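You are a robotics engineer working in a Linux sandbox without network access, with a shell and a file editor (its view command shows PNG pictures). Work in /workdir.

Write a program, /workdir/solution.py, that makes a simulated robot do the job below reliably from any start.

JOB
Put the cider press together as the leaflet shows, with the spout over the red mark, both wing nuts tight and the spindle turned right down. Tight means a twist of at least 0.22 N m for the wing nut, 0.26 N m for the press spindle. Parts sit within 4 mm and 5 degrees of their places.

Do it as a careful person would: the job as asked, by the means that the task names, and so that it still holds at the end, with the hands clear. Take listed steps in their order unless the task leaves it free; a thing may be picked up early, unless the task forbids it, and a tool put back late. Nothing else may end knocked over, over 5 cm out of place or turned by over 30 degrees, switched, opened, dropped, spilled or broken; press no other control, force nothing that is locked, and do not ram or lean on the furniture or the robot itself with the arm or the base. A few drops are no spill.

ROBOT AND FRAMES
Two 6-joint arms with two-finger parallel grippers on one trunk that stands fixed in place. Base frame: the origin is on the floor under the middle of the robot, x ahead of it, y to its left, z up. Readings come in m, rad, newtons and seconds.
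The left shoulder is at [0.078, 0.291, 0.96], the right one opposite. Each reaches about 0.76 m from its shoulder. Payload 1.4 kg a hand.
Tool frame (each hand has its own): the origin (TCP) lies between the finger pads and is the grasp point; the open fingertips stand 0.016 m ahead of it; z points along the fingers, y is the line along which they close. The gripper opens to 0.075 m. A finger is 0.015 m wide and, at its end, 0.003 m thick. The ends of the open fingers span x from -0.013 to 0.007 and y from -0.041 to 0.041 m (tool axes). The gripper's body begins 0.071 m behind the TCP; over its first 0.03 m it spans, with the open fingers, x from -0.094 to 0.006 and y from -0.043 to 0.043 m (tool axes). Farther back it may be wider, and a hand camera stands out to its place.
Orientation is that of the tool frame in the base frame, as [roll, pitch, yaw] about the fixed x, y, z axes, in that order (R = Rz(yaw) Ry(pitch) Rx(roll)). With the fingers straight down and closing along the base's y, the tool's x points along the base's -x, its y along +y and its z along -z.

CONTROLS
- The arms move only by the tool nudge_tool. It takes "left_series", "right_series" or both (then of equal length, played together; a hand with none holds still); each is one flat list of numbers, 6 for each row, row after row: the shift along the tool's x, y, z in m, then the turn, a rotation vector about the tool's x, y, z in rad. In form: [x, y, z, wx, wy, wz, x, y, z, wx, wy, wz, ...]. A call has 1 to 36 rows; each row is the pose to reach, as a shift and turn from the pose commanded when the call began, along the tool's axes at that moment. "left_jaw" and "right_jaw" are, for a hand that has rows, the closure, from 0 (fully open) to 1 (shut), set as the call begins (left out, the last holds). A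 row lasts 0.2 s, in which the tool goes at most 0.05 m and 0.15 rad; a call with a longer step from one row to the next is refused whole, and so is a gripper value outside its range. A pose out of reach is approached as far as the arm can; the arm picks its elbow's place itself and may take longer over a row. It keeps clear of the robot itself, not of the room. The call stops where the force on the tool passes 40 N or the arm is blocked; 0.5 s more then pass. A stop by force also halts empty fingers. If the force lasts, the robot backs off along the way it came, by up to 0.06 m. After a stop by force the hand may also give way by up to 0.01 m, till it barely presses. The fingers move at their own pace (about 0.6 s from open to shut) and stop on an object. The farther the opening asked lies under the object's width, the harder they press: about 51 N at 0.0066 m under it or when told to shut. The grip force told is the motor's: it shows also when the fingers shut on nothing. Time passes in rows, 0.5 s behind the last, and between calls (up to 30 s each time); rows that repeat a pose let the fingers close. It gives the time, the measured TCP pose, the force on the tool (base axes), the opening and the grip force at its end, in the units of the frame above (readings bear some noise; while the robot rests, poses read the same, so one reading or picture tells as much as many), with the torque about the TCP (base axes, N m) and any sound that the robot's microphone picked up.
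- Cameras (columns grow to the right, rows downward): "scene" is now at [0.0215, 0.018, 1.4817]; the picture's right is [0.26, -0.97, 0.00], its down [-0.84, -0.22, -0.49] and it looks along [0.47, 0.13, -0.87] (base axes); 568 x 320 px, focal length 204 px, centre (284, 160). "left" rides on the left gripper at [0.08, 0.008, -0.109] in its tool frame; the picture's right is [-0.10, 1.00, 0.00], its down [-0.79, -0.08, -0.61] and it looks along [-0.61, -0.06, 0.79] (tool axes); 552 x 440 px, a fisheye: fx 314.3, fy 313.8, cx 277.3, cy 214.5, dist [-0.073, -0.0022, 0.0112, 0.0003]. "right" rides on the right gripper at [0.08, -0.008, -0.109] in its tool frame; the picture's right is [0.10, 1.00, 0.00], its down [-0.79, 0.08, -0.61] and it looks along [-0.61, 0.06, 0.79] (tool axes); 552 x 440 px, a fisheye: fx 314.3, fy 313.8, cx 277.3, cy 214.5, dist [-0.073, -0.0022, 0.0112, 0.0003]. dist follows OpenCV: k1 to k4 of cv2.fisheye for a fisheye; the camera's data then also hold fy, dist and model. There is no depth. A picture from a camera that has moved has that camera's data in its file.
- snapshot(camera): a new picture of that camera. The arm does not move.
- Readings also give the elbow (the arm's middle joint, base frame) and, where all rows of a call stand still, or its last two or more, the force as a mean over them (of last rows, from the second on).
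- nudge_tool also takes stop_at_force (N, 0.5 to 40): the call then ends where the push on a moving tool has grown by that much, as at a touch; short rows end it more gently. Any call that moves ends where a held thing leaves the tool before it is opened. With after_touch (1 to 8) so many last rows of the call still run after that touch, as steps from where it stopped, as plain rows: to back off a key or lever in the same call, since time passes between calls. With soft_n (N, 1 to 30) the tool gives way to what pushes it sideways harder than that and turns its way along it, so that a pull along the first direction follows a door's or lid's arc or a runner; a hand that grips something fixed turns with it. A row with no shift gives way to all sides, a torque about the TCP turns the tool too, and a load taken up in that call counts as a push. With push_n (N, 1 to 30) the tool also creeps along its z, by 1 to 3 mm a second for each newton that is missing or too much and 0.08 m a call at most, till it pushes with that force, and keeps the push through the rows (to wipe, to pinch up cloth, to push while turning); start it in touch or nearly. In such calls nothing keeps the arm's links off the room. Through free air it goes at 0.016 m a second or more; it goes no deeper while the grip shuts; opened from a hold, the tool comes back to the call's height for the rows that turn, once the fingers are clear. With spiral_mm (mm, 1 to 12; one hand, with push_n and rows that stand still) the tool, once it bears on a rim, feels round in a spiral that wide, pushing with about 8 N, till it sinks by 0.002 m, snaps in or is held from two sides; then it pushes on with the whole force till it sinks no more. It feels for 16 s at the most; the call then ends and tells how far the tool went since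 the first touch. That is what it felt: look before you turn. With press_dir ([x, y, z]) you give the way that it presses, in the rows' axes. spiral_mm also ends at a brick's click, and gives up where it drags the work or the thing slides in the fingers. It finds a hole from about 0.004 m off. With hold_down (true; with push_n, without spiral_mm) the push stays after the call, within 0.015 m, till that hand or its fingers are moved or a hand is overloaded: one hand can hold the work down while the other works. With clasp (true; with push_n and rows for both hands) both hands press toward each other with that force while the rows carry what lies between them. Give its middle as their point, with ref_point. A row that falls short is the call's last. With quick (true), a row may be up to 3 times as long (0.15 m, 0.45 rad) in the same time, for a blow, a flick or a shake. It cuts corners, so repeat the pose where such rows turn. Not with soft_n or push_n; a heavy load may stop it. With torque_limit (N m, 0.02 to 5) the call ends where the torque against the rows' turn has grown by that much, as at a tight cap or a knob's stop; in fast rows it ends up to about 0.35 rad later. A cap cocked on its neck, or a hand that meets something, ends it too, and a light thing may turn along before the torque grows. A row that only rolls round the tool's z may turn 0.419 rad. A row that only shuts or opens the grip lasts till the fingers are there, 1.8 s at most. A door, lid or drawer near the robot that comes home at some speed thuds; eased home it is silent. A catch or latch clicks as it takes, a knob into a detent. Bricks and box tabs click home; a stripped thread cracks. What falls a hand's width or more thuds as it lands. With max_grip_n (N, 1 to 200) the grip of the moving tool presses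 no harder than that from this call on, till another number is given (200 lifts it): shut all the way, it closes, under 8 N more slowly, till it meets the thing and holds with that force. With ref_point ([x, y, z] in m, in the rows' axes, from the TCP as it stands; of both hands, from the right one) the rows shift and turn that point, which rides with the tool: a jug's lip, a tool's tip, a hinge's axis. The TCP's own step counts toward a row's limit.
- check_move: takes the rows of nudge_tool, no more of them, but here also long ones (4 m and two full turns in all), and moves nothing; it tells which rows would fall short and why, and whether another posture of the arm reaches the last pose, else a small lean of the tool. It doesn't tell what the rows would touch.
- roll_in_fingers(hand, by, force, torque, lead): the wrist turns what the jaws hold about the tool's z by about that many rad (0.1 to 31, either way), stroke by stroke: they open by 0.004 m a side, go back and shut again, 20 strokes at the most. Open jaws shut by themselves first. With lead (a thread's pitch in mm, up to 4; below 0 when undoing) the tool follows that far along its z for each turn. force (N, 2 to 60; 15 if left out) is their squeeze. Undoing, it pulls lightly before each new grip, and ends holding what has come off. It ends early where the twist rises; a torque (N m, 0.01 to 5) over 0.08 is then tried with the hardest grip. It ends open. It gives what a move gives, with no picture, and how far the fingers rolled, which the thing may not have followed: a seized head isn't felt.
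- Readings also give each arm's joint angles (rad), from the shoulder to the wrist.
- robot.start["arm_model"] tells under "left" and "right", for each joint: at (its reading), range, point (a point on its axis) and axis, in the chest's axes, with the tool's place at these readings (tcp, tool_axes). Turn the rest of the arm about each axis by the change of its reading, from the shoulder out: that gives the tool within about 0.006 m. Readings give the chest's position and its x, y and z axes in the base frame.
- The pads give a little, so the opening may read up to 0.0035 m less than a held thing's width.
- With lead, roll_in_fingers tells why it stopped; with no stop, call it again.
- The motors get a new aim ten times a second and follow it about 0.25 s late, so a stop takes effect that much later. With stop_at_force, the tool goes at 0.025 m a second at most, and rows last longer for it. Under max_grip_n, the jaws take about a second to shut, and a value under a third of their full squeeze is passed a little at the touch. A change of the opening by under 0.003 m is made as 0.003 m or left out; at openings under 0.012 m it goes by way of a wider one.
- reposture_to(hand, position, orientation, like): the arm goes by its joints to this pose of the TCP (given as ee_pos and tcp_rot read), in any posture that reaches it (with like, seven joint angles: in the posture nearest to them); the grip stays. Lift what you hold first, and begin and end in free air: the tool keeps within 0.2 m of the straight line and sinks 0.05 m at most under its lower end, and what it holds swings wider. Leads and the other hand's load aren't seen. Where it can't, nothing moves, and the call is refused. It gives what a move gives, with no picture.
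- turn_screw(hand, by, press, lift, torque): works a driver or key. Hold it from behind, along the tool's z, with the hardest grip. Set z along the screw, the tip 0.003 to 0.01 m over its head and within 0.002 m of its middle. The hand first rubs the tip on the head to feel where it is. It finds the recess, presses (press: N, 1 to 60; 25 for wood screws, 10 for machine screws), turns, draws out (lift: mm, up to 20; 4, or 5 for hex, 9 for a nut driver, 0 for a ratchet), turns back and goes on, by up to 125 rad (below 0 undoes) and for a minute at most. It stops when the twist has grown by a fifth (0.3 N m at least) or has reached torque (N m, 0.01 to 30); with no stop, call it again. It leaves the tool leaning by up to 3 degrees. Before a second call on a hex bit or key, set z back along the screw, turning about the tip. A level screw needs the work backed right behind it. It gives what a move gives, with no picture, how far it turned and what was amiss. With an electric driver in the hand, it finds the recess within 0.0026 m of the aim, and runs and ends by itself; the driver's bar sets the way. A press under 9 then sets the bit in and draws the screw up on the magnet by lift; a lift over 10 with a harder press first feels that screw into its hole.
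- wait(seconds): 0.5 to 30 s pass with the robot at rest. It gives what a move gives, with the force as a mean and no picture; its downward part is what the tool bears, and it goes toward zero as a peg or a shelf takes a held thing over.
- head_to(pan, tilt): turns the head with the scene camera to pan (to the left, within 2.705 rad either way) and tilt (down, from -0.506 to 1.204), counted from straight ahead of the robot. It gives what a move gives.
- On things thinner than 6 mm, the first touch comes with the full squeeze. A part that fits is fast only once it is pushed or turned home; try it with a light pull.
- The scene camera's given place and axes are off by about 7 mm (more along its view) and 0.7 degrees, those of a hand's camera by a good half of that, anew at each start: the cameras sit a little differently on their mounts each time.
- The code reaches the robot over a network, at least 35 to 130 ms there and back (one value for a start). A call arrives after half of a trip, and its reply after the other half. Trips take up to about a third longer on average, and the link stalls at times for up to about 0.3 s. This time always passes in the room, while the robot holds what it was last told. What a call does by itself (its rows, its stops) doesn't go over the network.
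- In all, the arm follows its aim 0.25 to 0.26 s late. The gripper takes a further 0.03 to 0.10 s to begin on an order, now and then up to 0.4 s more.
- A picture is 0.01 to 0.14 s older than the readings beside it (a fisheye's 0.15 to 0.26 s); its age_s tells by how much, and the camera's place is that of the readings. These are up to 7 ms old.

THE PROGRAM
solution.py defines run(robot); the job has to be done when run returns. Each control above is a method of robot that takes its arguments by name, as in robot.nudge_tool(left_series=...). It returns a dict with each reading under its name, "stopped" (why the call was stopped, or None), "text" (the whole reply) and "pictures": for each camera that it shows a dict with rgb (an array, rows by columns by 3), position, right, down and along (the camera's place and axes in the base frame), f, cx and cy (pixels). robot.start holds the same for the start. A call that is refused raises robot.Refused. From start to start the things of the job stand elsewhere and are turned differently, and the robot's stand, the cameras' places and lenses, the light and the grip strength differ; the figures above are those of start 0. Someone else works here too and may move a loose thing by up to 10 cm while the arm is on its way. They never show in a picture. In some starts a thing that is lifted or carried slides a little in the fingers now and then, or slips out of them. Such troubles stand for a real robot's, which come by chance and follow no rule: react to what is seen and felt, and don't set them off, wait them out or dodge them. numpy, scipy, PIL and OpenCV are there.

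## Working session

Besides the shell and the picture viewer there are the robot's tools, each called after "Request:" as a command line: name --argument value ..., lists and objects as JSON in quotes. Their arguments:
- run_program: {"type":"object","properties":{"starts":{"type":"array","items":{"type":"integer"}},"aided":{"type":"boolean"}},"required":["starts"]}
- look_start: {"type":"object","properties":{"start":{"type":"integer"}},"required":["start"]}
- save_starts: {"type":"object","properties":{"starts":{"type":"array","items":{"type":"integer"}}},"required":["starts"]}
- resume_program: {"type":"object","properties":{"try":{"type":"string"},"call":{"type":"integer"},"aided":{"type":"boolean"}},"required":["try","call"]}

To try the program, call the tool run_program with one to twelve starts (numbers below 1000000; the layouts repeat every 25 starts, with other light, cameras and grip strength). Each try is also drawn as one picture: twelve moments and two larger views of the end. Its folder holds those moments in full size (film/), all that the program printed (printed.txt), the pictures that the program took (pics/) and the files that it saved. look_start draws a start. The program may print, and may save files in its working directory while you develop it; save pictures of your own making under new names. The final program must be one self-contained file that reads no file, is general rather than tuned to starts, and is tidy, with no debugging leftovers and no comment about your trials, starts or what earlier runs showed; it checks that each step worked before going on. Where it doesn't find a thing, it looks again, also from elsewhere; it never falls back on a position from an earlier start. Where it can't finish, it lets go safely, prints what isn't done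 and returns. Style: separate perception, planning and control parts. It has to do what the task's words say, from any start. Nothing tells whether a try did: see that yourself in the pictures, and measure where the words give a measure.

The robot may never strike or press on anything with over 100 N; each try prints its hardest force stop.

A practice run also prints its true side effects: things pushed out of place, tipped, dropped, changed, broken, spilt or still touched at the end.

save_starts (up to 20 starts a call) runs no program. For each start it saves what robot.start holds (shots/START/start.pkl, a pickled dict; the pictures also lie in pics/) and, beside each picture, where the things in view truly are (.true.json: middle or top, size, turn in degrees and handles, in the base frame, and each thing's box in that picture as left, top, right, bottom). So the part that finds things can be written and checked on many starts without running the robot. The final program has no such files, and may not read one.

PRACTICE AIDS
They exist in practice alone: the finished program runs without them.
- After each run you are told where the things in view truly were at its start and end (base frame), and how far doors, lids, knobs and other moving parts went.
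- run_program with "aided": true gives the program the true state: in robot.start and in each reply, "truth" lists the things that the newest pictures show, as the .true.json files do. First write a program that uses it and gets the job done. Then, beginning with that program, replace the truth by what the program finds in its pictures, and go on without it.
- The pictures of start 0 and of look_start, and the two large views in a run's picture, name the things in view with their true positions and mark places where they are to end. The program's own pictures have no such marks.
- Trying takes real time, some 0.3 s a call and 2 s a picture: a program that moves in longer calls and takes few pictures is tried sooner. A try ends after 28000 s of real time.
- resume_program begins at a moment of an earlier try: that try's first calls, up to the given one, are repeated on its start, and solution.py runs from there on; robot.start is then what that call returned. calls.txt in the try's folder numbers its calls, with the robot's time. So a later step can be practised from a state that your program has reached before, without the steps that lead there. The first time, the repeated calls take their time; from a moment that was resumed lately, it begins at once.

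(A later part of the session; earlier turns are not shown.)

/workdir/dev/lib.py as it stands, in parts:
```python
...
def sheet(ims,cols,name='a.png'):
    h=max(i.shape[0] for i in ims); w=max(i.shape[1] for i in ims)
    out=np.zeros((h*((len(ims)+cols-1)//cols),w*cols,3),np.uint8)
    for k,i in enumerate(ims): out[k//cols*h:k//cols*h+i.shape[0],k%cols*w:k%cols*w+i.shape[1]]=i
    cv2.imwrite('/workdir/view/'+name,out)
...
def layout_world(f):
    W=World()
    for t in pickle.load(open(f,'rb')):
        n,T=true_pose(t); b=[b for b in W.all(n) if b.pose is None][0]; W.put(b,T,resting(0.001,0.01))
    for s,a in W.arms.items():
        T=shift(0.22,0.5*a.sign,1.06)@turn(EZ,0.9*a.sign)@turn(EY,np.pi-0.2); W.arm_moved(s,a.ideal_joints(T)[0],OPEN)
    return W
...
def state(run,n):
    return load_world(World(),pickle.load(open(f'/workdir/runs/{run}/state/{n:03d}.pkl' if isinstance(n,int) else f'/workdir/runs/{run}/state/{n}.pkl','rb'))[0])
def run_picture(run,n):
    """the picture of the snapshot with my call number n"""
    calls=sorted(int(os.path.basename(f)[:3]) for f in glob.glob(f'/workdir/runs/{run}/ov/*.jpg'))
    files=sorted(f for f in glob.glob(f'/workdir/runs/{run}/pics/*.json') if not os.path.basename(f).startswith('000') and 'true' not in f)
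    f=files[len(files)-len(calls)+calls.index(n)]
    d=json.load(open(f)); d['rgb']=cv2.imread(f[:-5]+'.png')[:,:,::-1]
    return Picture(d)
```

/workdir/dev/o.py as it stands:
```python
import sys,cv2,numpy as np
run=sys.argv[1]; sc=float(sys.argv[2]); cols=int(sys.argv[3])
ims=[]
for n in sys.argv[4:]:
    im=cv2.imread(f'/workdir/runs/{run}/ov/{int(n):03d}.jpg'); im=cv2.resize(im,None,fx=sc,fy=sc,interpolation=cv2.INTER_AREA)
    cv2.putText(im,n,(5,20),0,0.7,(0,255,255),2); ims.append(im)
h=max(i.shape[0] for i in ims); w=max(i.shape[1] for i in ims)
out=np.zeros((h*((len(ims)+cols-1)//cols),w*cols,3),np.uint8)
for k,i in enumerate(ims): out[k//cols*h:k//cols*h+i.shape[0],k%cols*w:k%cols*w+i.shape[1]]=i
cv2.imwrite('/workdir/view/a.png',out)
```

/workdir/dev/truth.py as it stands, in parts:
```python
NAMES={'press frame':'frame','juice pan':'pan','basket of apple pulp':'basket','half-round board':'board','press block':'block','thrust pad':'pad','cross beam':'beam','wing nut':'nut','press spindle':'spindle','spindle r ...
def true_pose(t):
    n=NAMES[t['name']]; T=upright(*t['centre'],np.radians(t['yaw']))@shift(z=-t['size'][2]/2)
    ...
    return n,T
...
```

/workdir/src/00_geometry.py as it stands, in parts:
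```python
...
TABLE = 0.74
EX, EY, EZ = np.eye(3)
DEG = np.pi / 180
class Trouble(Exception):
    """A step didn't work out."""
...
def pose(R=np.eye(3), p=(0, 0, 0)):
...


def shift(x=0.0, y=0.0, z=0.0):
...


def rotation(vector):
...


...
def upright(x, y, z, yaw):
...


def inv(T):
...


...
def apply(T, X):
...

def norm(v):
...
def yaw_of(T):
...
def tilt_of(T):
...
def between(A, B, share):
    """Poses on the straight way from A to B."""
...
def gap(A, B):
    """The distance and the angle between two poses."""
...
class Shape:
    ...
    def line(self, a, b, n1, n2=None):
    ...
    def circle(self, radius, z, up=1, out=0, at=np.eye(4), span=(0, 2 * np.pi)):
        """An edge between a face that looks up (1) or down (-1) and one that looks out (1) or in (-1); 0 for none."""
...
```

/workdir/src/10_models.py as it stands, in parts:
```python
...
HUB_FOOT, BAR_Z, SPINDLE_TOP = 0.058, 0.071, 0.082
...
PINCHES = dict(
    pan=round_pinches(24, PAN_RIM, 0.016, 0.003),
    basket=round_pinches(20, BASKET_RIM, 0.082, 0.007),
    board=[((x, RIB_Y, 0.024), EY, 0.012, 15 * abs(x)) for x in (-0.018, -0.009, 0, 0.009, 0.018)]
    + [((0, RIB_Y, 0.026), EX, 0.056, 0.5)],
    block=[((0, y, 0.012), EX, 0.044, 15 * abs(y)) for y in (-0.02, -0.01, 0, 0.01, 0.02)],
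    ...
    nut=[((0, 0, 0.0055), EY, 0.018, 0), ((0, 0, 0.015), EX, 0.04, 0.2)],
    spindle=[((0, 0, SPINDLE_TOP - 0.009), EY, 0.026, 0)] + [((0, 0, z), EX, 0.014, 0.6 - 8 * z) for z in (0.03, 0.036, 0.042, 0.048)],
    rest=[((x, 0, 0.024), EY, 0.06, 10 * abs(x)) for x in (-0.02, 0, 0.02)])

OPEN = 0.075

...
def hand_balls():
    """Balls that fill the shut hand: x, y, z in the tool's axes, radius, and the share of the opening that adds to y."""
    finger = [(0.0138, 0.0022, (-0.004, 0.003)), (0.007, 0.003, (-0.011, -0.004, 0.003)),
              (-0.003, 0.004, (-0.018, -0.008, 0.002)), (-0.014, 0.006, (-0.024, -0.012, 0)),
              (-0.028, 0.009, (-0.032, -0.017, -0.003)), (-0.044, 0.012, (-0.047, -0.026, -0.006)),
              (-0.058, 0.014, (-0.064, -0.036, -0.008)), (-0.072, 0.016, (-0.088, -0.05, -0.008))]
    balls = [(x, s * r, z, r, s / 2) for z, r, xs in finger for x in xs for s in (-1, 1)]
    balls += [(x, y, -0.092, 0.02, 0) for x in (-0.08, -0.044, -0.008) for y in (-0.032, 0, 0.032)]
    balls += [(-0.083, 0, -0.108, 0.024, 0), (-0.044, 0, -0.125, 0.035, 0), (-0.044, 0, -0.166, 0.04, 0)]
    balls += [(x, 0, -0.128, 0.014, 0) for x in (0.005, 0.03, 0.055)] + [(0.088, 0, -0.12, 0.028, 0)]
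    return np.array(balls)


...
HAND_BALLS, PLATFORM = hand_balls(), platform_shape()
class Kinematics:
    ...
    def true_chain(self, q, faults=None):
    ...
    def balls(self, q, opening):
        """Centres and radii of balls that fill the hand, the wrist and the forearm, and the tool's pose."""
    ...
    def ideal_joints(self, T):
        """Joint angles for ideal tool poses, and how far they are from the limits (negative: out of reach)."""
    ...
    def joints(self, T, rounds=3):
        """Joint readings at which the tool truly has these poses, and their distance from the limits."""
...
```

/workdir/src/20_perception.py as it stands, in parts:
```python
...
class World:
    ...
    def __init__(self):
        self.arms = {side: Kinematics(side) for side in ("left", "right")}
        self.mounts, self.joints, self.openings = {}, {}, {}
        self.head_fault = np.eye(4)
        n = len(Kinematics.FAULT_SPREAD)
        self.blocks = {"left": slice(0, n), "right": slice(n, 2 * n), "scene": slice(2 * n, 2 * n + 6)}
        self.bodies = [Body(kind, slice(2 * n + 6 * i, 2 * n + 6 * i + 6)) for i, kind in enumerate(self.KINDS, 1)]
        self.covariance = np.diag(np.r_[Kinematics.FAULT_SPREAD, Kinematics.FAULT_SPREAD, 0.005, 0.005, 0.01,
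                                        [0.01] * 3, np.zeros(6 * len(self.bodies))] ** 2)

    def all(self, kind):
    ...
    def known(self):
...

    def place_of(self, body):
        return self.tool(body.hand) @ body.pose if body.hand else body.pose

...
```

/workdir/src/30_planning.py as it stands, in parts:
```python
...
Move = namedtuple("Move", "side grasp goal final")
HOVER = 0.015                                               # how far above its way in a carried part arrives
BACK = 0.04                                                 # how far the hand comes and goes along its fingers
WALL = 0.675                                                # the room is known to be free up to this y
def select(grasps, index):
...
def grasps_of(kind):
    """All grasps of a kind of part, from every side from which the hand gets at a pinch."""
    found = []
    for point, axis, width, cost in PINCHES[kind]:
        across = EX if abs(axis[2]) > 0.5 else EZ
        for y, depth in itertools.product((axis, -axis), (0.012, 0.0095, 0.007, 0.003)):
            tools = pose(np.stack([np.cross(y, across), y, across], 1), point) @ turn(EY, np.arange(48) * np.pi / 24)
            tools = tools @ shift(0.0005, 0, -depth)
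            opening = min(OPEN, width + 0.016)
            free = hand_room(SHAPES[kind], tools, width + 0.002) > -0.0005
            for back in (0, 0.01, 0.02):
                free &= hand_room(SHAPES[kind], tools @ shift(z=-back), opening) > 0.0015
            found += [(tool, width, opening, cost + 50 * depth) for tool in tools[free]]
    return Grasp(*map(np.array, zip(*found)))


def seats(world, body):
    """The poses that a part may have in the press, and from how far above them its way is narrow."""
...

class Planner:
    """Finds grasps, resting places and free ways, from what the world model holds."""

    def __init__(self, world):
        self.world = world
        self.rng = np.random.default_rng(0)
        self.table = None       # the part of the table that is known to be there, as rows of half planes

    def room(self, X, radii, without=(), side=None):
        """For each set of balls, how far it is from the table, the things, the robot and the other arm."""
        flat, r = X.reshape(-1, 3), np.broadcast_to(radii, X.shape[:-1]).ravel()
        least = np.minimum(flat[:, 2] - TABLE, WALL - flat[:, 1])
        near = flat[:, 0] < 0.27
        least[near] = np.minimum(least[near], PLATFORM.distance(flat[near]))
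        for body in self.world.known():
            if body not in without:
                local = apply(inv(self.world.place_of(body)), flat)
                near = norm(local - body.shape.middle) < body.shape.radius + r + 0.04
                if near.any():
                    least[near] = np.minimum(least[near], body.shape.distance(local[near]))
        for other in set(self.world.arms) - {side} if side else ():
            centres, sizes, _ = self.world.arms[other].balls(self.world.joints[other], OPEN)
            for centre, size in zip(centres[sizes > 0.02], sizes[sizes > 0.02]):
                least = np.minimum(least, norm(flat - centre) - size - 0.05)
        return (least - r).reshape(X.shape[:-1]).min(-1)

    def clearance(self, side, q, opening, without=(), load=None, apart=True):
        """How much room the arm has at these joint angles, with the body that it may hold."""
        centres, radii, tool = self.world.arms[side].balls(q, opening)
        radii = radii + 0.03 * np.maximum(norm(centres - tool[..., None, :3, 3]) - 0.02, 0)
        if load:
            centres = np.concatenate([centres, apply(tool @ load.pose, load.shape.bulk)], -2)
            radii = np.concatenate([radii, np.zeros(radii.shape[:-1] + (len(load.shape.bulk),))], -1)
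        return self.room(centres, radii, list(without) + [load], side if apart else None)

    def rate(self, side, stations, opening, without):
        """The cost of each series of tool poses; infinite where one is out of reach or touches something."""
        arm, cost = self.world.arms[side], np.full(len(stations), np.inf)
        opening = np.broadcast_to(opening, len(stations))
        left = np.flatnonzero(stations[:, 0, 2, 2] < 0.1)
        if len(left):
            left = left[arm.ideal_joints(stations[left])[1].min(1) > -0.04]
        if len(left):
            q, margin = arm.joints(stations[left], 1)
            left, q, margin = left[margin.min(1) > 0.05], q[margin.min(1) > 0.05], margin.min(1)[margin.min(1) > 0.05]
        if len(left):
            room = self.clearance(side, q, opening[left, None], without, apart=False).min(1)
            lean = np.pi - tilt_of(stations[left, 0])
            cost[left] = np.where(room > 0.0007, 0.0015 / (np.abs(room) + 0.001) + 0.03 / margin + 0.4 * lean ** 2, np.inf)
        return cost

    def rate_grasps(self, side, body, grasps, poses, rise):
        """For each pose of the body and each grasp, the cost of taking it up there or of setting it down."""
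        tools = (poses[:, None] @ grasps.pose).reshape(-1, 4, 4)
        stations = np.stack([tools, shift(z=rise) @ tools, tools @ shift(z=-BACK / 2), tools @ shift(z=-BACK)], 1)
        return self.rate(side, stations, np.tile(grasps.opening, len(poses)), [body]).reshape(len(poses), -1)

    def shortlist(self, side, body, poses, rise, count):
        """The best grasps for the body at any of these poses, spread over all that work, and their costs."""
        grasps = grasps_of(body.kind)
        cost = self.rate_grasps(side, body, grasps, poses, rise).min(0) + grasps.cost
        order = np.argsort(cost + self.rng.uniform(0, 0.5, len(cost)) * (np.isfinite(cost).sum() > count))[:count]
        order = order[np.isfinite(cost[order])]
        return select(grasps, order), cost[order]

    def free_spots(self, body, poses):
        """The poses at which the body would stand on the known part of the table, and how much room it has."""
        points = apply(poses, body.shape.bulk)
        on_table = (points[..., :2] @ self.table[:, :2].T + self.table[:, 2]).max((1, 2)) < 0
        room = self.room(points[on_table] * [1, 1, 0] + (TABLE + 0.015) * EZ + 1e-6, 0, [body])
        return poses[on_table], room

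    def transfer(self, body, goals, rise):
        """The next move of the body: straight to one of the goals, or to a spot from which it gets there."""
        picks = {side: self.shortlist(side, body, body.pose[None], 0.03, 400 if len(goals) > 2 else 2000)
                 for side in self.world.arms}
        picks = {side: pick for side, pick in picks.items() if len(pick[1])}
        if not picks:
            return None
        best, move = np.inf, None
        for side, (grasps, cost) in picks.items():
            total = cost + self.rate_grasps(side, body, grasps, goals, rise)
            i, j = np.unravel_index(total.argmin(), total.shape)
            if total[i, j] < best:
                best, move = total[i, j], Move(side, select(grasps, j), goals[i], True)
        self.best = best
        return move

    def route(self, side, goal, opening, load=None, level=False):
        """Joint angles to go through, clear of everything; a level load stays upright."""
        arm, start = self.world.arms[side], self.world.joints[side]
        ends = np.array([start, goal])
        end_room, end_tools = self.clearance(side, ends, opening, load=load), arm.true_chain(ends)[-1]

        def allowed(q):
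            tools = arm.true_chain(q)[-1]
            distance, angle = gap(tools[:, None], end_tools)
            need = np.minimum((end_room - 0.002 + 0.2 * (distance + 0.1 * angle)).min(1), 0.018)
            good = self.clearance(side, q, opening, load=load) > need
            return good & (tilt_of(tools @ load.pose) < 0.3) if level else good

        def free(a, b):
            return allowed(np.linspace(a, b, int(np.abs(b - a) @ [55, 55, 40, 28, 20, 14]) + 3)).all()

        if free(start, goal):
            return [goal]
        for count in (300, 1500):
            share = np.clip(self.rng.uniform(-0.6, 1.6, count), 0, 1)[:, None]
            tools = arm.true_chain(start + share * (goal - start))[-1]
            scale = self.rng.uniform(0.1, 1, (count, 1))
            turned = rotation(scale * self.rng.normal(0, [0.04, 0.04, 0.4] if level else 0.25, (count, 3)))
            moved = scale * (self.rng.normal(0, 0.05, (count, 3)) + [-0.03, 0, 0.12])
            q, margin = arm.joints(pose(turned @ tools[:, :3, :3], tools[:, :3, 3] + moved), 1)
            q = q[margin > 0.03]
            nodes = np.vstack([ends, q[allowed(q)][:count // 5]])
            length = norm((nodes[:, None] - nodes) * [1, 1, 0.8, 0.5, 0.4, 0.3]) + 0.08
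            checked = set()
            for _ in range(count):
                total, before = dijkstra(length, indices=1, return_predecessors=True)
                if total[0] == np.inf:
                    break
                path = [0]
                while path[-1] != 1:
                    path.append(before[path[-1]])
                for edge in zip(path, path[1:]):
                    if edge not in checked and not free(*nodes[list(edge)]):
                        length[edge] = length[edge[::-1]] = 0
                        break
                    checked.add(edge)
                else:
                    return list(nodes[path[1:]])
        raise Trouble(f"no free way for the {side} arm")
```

View /workdir/view/a.png

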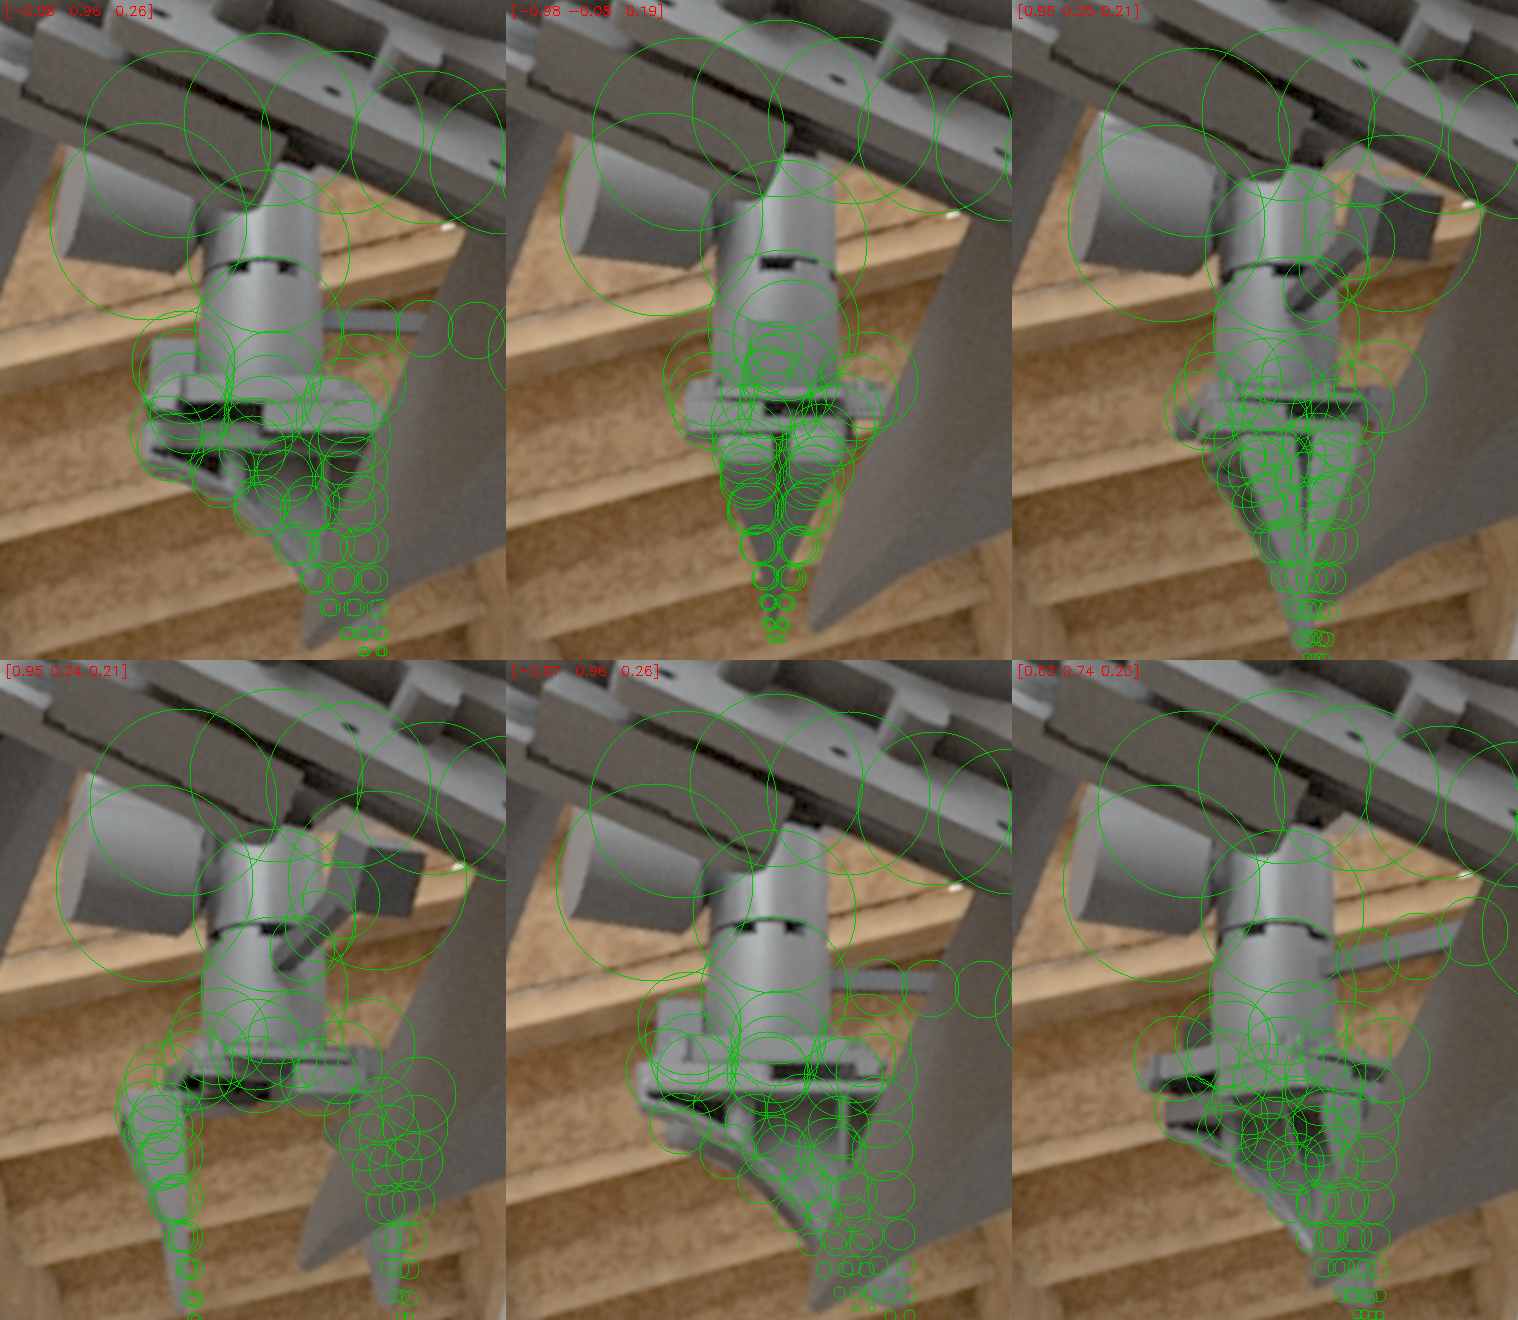

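```bash
cd /workdir
python3 - <<'E'
s=open('src/30_planning.py').read()
a=s.index('class Planner:')
s=s[:a]+'''class Planner:
    """Finds grasps, resting places and free ways, from what the world model holds."""

    def __init__(self, world):
        self.world = world
        self.rng = np.random.default_rng(0)

    # ---- room

    def room(self, X, without=(), side=None, sight=0.08):
        """How far each point is from the table, the things, the robot and the other arm; exact up to sight."""
        flat = X.reshape(-1, 3)
        least = np.minimum(flat[:, 2] - TABLE, WALL - flat[:, 1])
        near = flat[:, 0] < 0.27
        least[near] = np.minimum(least[near], PLATFORM.distance(flat[near]))
        sight = np.broadcast_to(sight, X.shape[:-1]).ravel()
        for body in self.world.known():
            if body not in without:
                T = self.world.place_of(body)
                near = norm(flat - apply(T, body.shape.middle)) < body.shape.radius + sight
                if near.any():
                    least[near] = np.minimum(least[near], body.shape.distance(apply(inv(T), flat[near])))
        for other in set(self.world.arms) - {side} if side else ():
            centres, sizes, _ = self.world.arms[other].balls(self.world.joints[other], OPEN)
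            for centre, size in zip(centres[sizes > 0.025], sizes[sizes > 0.025]):
                least = np.minimum(least, norm(flat - centre) - size - 0.07)
        return least.reshape(X.shape[:-1])

    def clearance(self, side, q, opening, load=None):
        """How much room the arm has at these joint angles, with the body that it may hold."""
        centres, radii, tool = self.world.arms[side].balls(q, opening)
        radii = radii + 0.03 * norm(centres - tool[..., None, :3, 3])
        least = (self.room(centres, [load], side, radii + 0.02) - radii).min(-1)
        if load:
            least = np.minimum(least, self.room(apply(tool @ load.pose, load.shape.bulk), [load], side, 0.02).min(-1))
        return least

    def rate(self, side, stations, opening, without):
        """The cost of each series of tool poses; infinite where one is out of reach or touches something."""
        arm, cost = self.world.arms[side], np.full(len(stations), np.inf)
        left = np.flatnonzero(stations[:, 0, 2, 2] < 0.1)
        if len(left):
            left = left[arm.ideal_joints(stations[left])[1].min(1) > -0.04]
        if len(left):
            q, margin = arm.joints(stations[left], 1)
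            left, q, margin = left[margin.min(1) > 0.05], q[margin.min(1) > 0.05], margin.min(1)[margin.min(1) > 0.05]
        if len(left):
            centres, radii, tools = arm.balls(q, np.broadcast_to(opening, len(stations))[left, None])
            needed = 0.0007 + 0.05 * np.maximum(norm(centres - tools[..., None, :3, 3]) - 0.02, 0)
            ease = ((self.room(centres, without, None, radii + 0.03) - radii) / needed).min((1, 2))
            lean = np.pi - tilt_of(stations[left, 0])
            cost[left] = np.where(ease > 1, 1 / np.clip(ease, 1, 5) + 0.03 / margin + 0.4 * lean ** 2, np.inf)
        return cost

    # ---- grasps and moves

    def rate_grasps(self, side, body, grasps, poses, rise=LIFT):
        """For each pose of the body and each grasp, the cost of taking it up there or of setting it down."""
        tools = (poses[:, None] @ grasps.pose).reshape(-1, 4, 4)
        stations = np.stack([tools, shift(z=rise) @ tools, tools @ shift(z=-BACK / 2), tools @ shift(z=-BACK)], 1)
        return self.rate(side, stations, np.tile(grasps.opening, len(poses)), [body]).reshape(len(poses), -1)

    def shortlist(self, grasps, cost, count):
        """Good grasps, spread over all that work, and their costs."""
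        order = np.argsort(cost + self.rng.uniform(0, 0.7, len(cost)))[:count]
        order = order[np.isfinite(cost[order])]
        return select(grasps, order), cost[order]

    def best_move(self, body, picks, poses, rise):
        """The cheapest way to bring the body to each of the poses: its cost, and the move."""
        costs, moves = np.full(len(poses), np.inf), [None] * len(poses)
        for side, (grasps, cost) in picks.items():
            total = cost + self.rate_grasps(side, body, grasps, poses, rise)
            for i in np.flatnonzero(total.min(1, initial=np.inf) < costs):
                costs[i], moves[i] = total[i].min(), Move(side, select(grasps, total[i].argmin()), poses[i], False)
        return costs, moves

    def free_spots(self, body, count):
        """Poses in which the body would stand clear of everything, on a part of the table that is surely there."""
        x, y, yaw = self.rng.uniform([0.24, -0.3, -np.pi], [0.6, 0.5, np.pi], (3000, 3)).T
        poses = upright(x, y, TABLE, yaw)
        points = apply(poses, body.shape.bulk) * [1, 1, 0] + (TABLE + 0.012) * EZ
        table = self.world.table()
        inside = (points[..., :2] @ table[:, :2].T + table[:, 2]).max((1, 2)) < 0
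        poses, points = poses[inside], points[inside]
        free = np.full(len(poses), 0.04)
        for other in self.world.known():
            if other is not body:
                local = apply(inv(other.pose), points.reshape(-1, 3))
                free = np.minimum(free, other.shape.distance(local).reshape(len(poses), -1).min(1))
        order = np.argsort(-free + self.rng.uniform(0, 0.015, len(free)))
        return poses[order[free[order] > 0.012][:count]]

    def transfer(self, body, goals, rise):
        """The next move of the body: straight to one of the goals, or to a spot from which it gets there."""
        grasps, sides = grasps_of(body.kind), list(self.world.arms)
        here = {side: self.rate_grasps(side, body, grasps, body.pose[None], rise if body.fitted else LIFT)[0]
                + grasps.cost for side in sides}
        picks = {side: self.shortlist(grasps, here[side], 4000 // len(goals)) for side in sides}
        costs, moves = self.best_move(body, picks, goals, rise)
        best, move = costs.min(), moves[costs.argmin()]
        move = move and move._replace(final=True)
        if best < GOOD or not any(len(cost) for _, cost in picks.values()):
            return move
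        picks = {side: self.shortlist(grasps, here[side], 60) for side in sides}
        few = self.rng.permutation(len(grasps.cost))[:12000 // len(goals)]
        there = {side: self.rate_grasps(side, body, select(grasps, few), goals, rise).min(0) + grasps.cost[few]
                 for side in sides}
        onward = {side: self.shortlist(select(grasps, few), there[side], 60) for side in sides}
        spots = self.free_spots(body, 150)
        first, moves = self.best_move(body, picks, spots, LIFT)
        usable = np.flatnonzero(np.isfinite(first))
        second = self.best_move(body, onward, spots[usable], LIFT)[0]
        total = np.minimum(0.3 * first[usable] + second + 0.5, first[usable] + 50)
        return moves[usable[total.argmin()]] if len(usable) and total.min() < best else move

    # ---- ways

    def route(self, side, goal, opening):
        """Closely spaced joint angles from here to the goal, clear of everything; a vessel stays upright."""
        arm, load = self.world.arms[side], self.world.load(side)
        level = load is not None and load.kind in ("pan", "basket")
        ends = np.array([self.world.joints[side], goal])
        end_room, end_tools = self.clearance(side, ends, opening, load), arm.true_chain(ends)[-1]

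        def allowed(q):
            distance, angle = gap(arm.true_chain(q)[-1][:, None], end_tools)
            need = np.minimum((end_room - 0.002 + 0.2 * (distance + 0.1 * angle)).min(1), 0.018)
            return self.clearance(side, q, opening, load) > need

        def way(a, b):
            q = np.linspace(a, b, int(np.abs(b - a) @ [55, 55, 40, 28, 20, 14]) + 3)
            if level:
                poses = between(*(arm.true_chain(q[[0, -1]])[-1] @ load.pose), np.linspace(0, 1, len(q)))
                q, margin = arm.joints(poses @ inv(load.pose), 2)
                if margin.min() < 0.005 or np.abs(np.diff(q, axis=0)).max() > 0.2:
                    return None
            return q if allowed(q).all() else None

        def waypoints(count):
            share = np.clip(self.rng.uniform(-0.6, 1.6, count), 0, 1)[:, None]
            tools = arm.true_chain(ends[0] + share * (ends[1] - ends[0]))[-1]
            scale = self.rng.uniform(0.1, 1, (count, 1))
            moved = scale * (self.rng.normal(0, 0.05, (count, 3)) + [-0.03, 0, 0.12])
            if level:
                poses = tools @ load.pose
                yaw = yaw_of(poses) + scale[:, 0] * self.rng.normal(0, 0.6, count)
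                tools = upright(*(poses[:, :3, 3] + moved).T, yaw) @ inv(load.pose)
            else:
                turned = rotation(scale * self.rng.normal(0, 0.25, (count, 3)))
                tools = pose(turned @ tools[:, :3, :3], tools[:, :3, 3] + moved)
            q, margin = arm.joints(tools, 1)
            q = q[margin > 0.03]
            return q[allowed(q)]

        for count in (0, 300, 1500):
            nodes = np.vstack([ends, waypoints(count)[:count // 6]]) if count else ends
            length = norm((nodes[:, None] - nodes) * [1, 1, 0.8, 0.5, 0.4, 0.3]) + 0.08
            ways = {}
            for _ in range(count // 3 + 1):
                total, before = dijkstra(length, indices=1, return_predecessors=True)
                if total[0] == np.inf:
                    break
                path = [0]
                while path[-1] != 1:
                    path.append(before[path[-1]])
                for edge in zip(path, path[1:]):
                    if edge not in ways:
                        ways[edge] = way(*nodes[list(edge)])
                    if ways[edge] is None:
                        length[edge] = length[edge[::-1]] = 0
                        break
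                else:
                    return np.vstack([ways[edge][1:] for edge in zip(path, path[1:])])
        raise Trouble(f"no free way for the {side} arm")
'''
s=s.replace("BACK = 0.04 ","LIFT = 0.03                                                 # how far a part is raised before it is carried\nGOOD = 3.0                                                  # a move that costs less is taken without a search for relays\nBACK = 0.04 ")
open('src/30_planning.py','w').write(s)
s=open('src/20_perception.py').read()
s=s.replace('''    def place_of(self, body):''','''    def table(self):
        """The part of the table that is surely there, as half planes: what lies between the things on it."""
        points = np.vstack([self.ground] + [apply(body.pose, body.shape.bulk)[:, :2] for body in self.known()
                                            if not body.hand])
        hull = ConvexHull(points)
        self.ground = points[hull.vertices]
        return hull.equations

    def place_of(self, body):''').replace("        self.head_fault = np.eye(4)\n","        self.head_fault, self.ground = np.eye(4), np.zeros((0, 2))\n")
open('src/20_perception.py','w').write(s)
E
cat dev/p2.py; ls runs/008_start*/truth.pkl runs/007*/truth.pkl | wc -l; ls -d runs/008* | tr '\n' ' '
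```

```text
exec(open('/workdir/dev/lib.py').read())
for f in sorted(glob.glob('runs/00[78]_*/truth.pkl')):
    W=layout_world(f); P=Planner(W); out=[]; t=time.time()
    for b in [W['pan'],W['basket']]+W.all('board')+[W['block'],W['pad'],W['beam']]+W.all('nut')+[W['spindle']]:
        goals,rise=seats(W,b)
        pk=''.join(s[0].upper() if len(P.shortlist(s,b,b.pose[None],0.03,50)[1]) else '-' for s in W.arms)
        pl=''.join(s[0] if len(P.shortlist(s,b,goals[::max(1,len(goals)//4)],rise,50)[1]) else '-' for s in W.arms)
        m=P.transfer(b,goals,rise)
        out.append(f"{b.kind[:3]} {pk}{pl}"+(f" {m.side[0]}{P.best:.1f}" if m else '     '))
        b.pose=(m.goal if m else goals[0])@shift(z=-0.008*(b.kind=='nut')); b.fitted=True
    print(f[14:16],'|'.join(out),round(time.time()-t))
15
runs/008_start26 runs/008_start28 runs/008_start30 runs/008_start31 runs/008_start32 runs/008_start33 runs/008_start38 runs/008_start39 runs/008_start41 runs/008_start44 runs/008_start45 runs/008_start49 
```

```bash
cd /workdir && python3 - <<'E'
s=open('src/10_models.py').read()
old=s[s.index("    spindle=[((0, 0, SPINDLE_TOP"):s.index("    rest=[((x")]
s=s.replace(old,'''    spindle=[((0, 0, SPINDLE_TOP - 0.009), EY, 0.026, 0)]
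    + [((0, 0, z), rotation(a * EZ) @ EX, 0.014, 0.6 - 8 * z) for z in (0.028, 0.038, 0.048) for a in np.arange(-3, 4) * 0.2]
    + [((x, 0, BAR_Z), rotation(a * EX) @ EZ, 0.009, 0.6) for x in (-0.028, 0.028) for a in np.arange(-3, 4) * 0.2],
''')
s=s.replace("[(0.088, 0, -0.12, 0.028, 0)]","[(0.088, 0, -0.12, 0.025, 0)]")
open('src/10_models.py','w').write(s)
s=open('src/30_planning.py').read()
s=s.replace("across = EX if abs(axis[2]) > 0.5 else EZ","across = EX if abs(axis[2]) > 0.5 else EZ")
open('src/30_planning.py','w').write(s)
E
cat > dev/p2.py <<'E'
exec(open('/workdir/dev/lib.py').read())
t=time.time(); print({k:len(grasps_of(k).cost) for k in PINCHES},time.time()-t)
files=sorted(glob.glob('runs/*/truth.pkl'))[int(sys.argv[1])::2]
for f in files:
    W=layout_world(f); P=Planner(W); out=[]; t=time.time(); W.table()
    for b in [W['pan'],W['basket']]+W.all('board')+[W['block'],W['pad'],W['beam']]+W.all('nut')+[W['spindle']]:
        goals,rise=seats(W,b); o=b.kind[:3]+' '
        for k in range(4):
            m=P.transfer(b,goals,rise+HOVER)
            if m is None: o+='X'; break
            o+=m.side[0]+f'{180-tilt_of(m.goal@m.grasp.pose)/DEG:.0f}'; b.pose=m.goal
            if m.final: break
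        out.append(o)
        b.pose=(m.goal if m and m.final else goals[0])@shift(z=-0.008*(b.kind=='nut')); b.fitted=True
    print(int(f.split('start')[1].split('/')[0])%25,'|'.join(out),round(time.time()-t),flush=True)
E
export OMP_NUM_THREADS=1 OPENBLAS_NUM_THREADS=1; (timeout 560 python3 dev/p2.py 0 > /tmp/a0 2>&1 & timeout 560 python3 dev/p2.py 1 > /tmp/a1 2>&1; wait); cat /tmp/a0 /tmp/a1
```

```text
{'pan': 912, 'basket': 760, 'board': 605, 'block': 1920, 'pad': 4608, 'beam': 2196, 'nut': 768, 'spindle': 8414, 'rest': 1148} 2.516148805618286
0 pan l8|bas l15|boa l22|boa r15|blo r15|pad r15|bea l0|nut r15|nut r30|spi l22 4
4 pan l8|bas l38|boa l8|boa l8|blo l38|pad l38|bea l0|nut l15|nut r38|spi l30 2
3 pan l15|bas l22|boa l8|boa r0l8|blo X|pad l23|bea l0|nut l15|nut l30|spi l70 4
6 pan l15|bas l30|boa l8|boa l22|blo r0l8|pad r38|bea l0|nut r30|nut l8|spi l70 4
8 pan l22|bas l22|boa l30|boa r38|blo l0|pad l30|bea l8|nut r22|nut l45|spi r57 3
14 pan l15|bas l8|boa r30l22|boa r0r30|blo r22|pad l0|bea l0|nut l15|nut l30|spi l23 8
19 pan l8l15|bas l30|boa l8|boa r8l7|blo l15|pad l15|bea X|nut l30|nut r38|spi r57 6
24 pan l23|bas l23|boa l15|boa r38|blo r30l0|pad l30|bea l0|nut X|nut l15|spi l79 5
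{'pan': 912, 'basket': 760, 'board': 605, 'block': 1920, 'pad': 4608, 'beam': 2196, 'nut': 768, 'spindle': 8414, 'rest': 1148} 2.6120448112487793
2 pan l22|bas l45|boa r45|boa r30r38|blo l15|pad l22|bea l38|nut l22|nut r30|spi X 3
1 pan l22|bas l22|boa l38|boa l8|blo l0|pad l30|bea l8|nut r38|nut r8l15|spi l56 6
5 pan l38|bas l30|boa r30|boa r30|blo l0|pad l8|bea l30|nut r22|nut l45|spi X 3
7 pan l8|bas l8|boa l8|boa r15l22|blo l8|pad l0|bea l15|nut r30|nut r0l15|spi r59 9
13 pan l15|bas l30|boa l15|boa l22|blo X|pad r15|bea l8|nut r15|nut r30|spi r68 3
16 pan l15|bas l45|boa l8|boa l8|blo l15|pad l22|bea r30l8|nut r38|nut r0l15|spi r69 8
20 pan l22|bas l22|boa l22|boa l30|blo l0|pad l8|bea l30|nut X|nut l15|spi l79 4
```

```bash
cd /workdir && cat >> dev/lib.py <<'E'
def top_view(W,title='',s=650):
    im=np.full((int(0.85*s),int(1.15*s),3),255,np.uint8)
    def px(X): return np.stack([(0.65-X[...,1])*s,(0.9-X[...,0])*s],-1)
    for b in W.known():
        for p in px(apply(W.place_of(b),b.shape.samples[:,0])): cv2.circle(im,(int(p[0]),int(p[1])),0,(0,0,200) if b.kind=='spindle' else (0,0,0))
    for a in W.arms.values():
        c=px(a.base).astype(int); cv2.circle(im,tuple(c),4,(200,0,0),-1)
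        for r in (0.4,0.6): cv2.circle(im,tuple(c),int(r*s),(220,200,200),1)
    cv2.line(im,(0,int(0.74*s)),(2000,int(0.74*s)),(0,150,0)); cv2.putText(im,title,(5,20),0,0.7,(0,0,255),2)
    return im
def truth_files(): return {int(f.split('start')[1].split('/')[0])%25:f for f in sorted(glob.glob('/workdir/runs/*/truth.pkl'))}
E
python3 -c "
exec(open('/workdir/dev/lib.py').read())
F=truth_files()
sheet([top_view(layout_world(F[k]),str(k),520) for k in (3,13,19,20,24,2,5,16,8)],3)"
```

```text
(no output)
```

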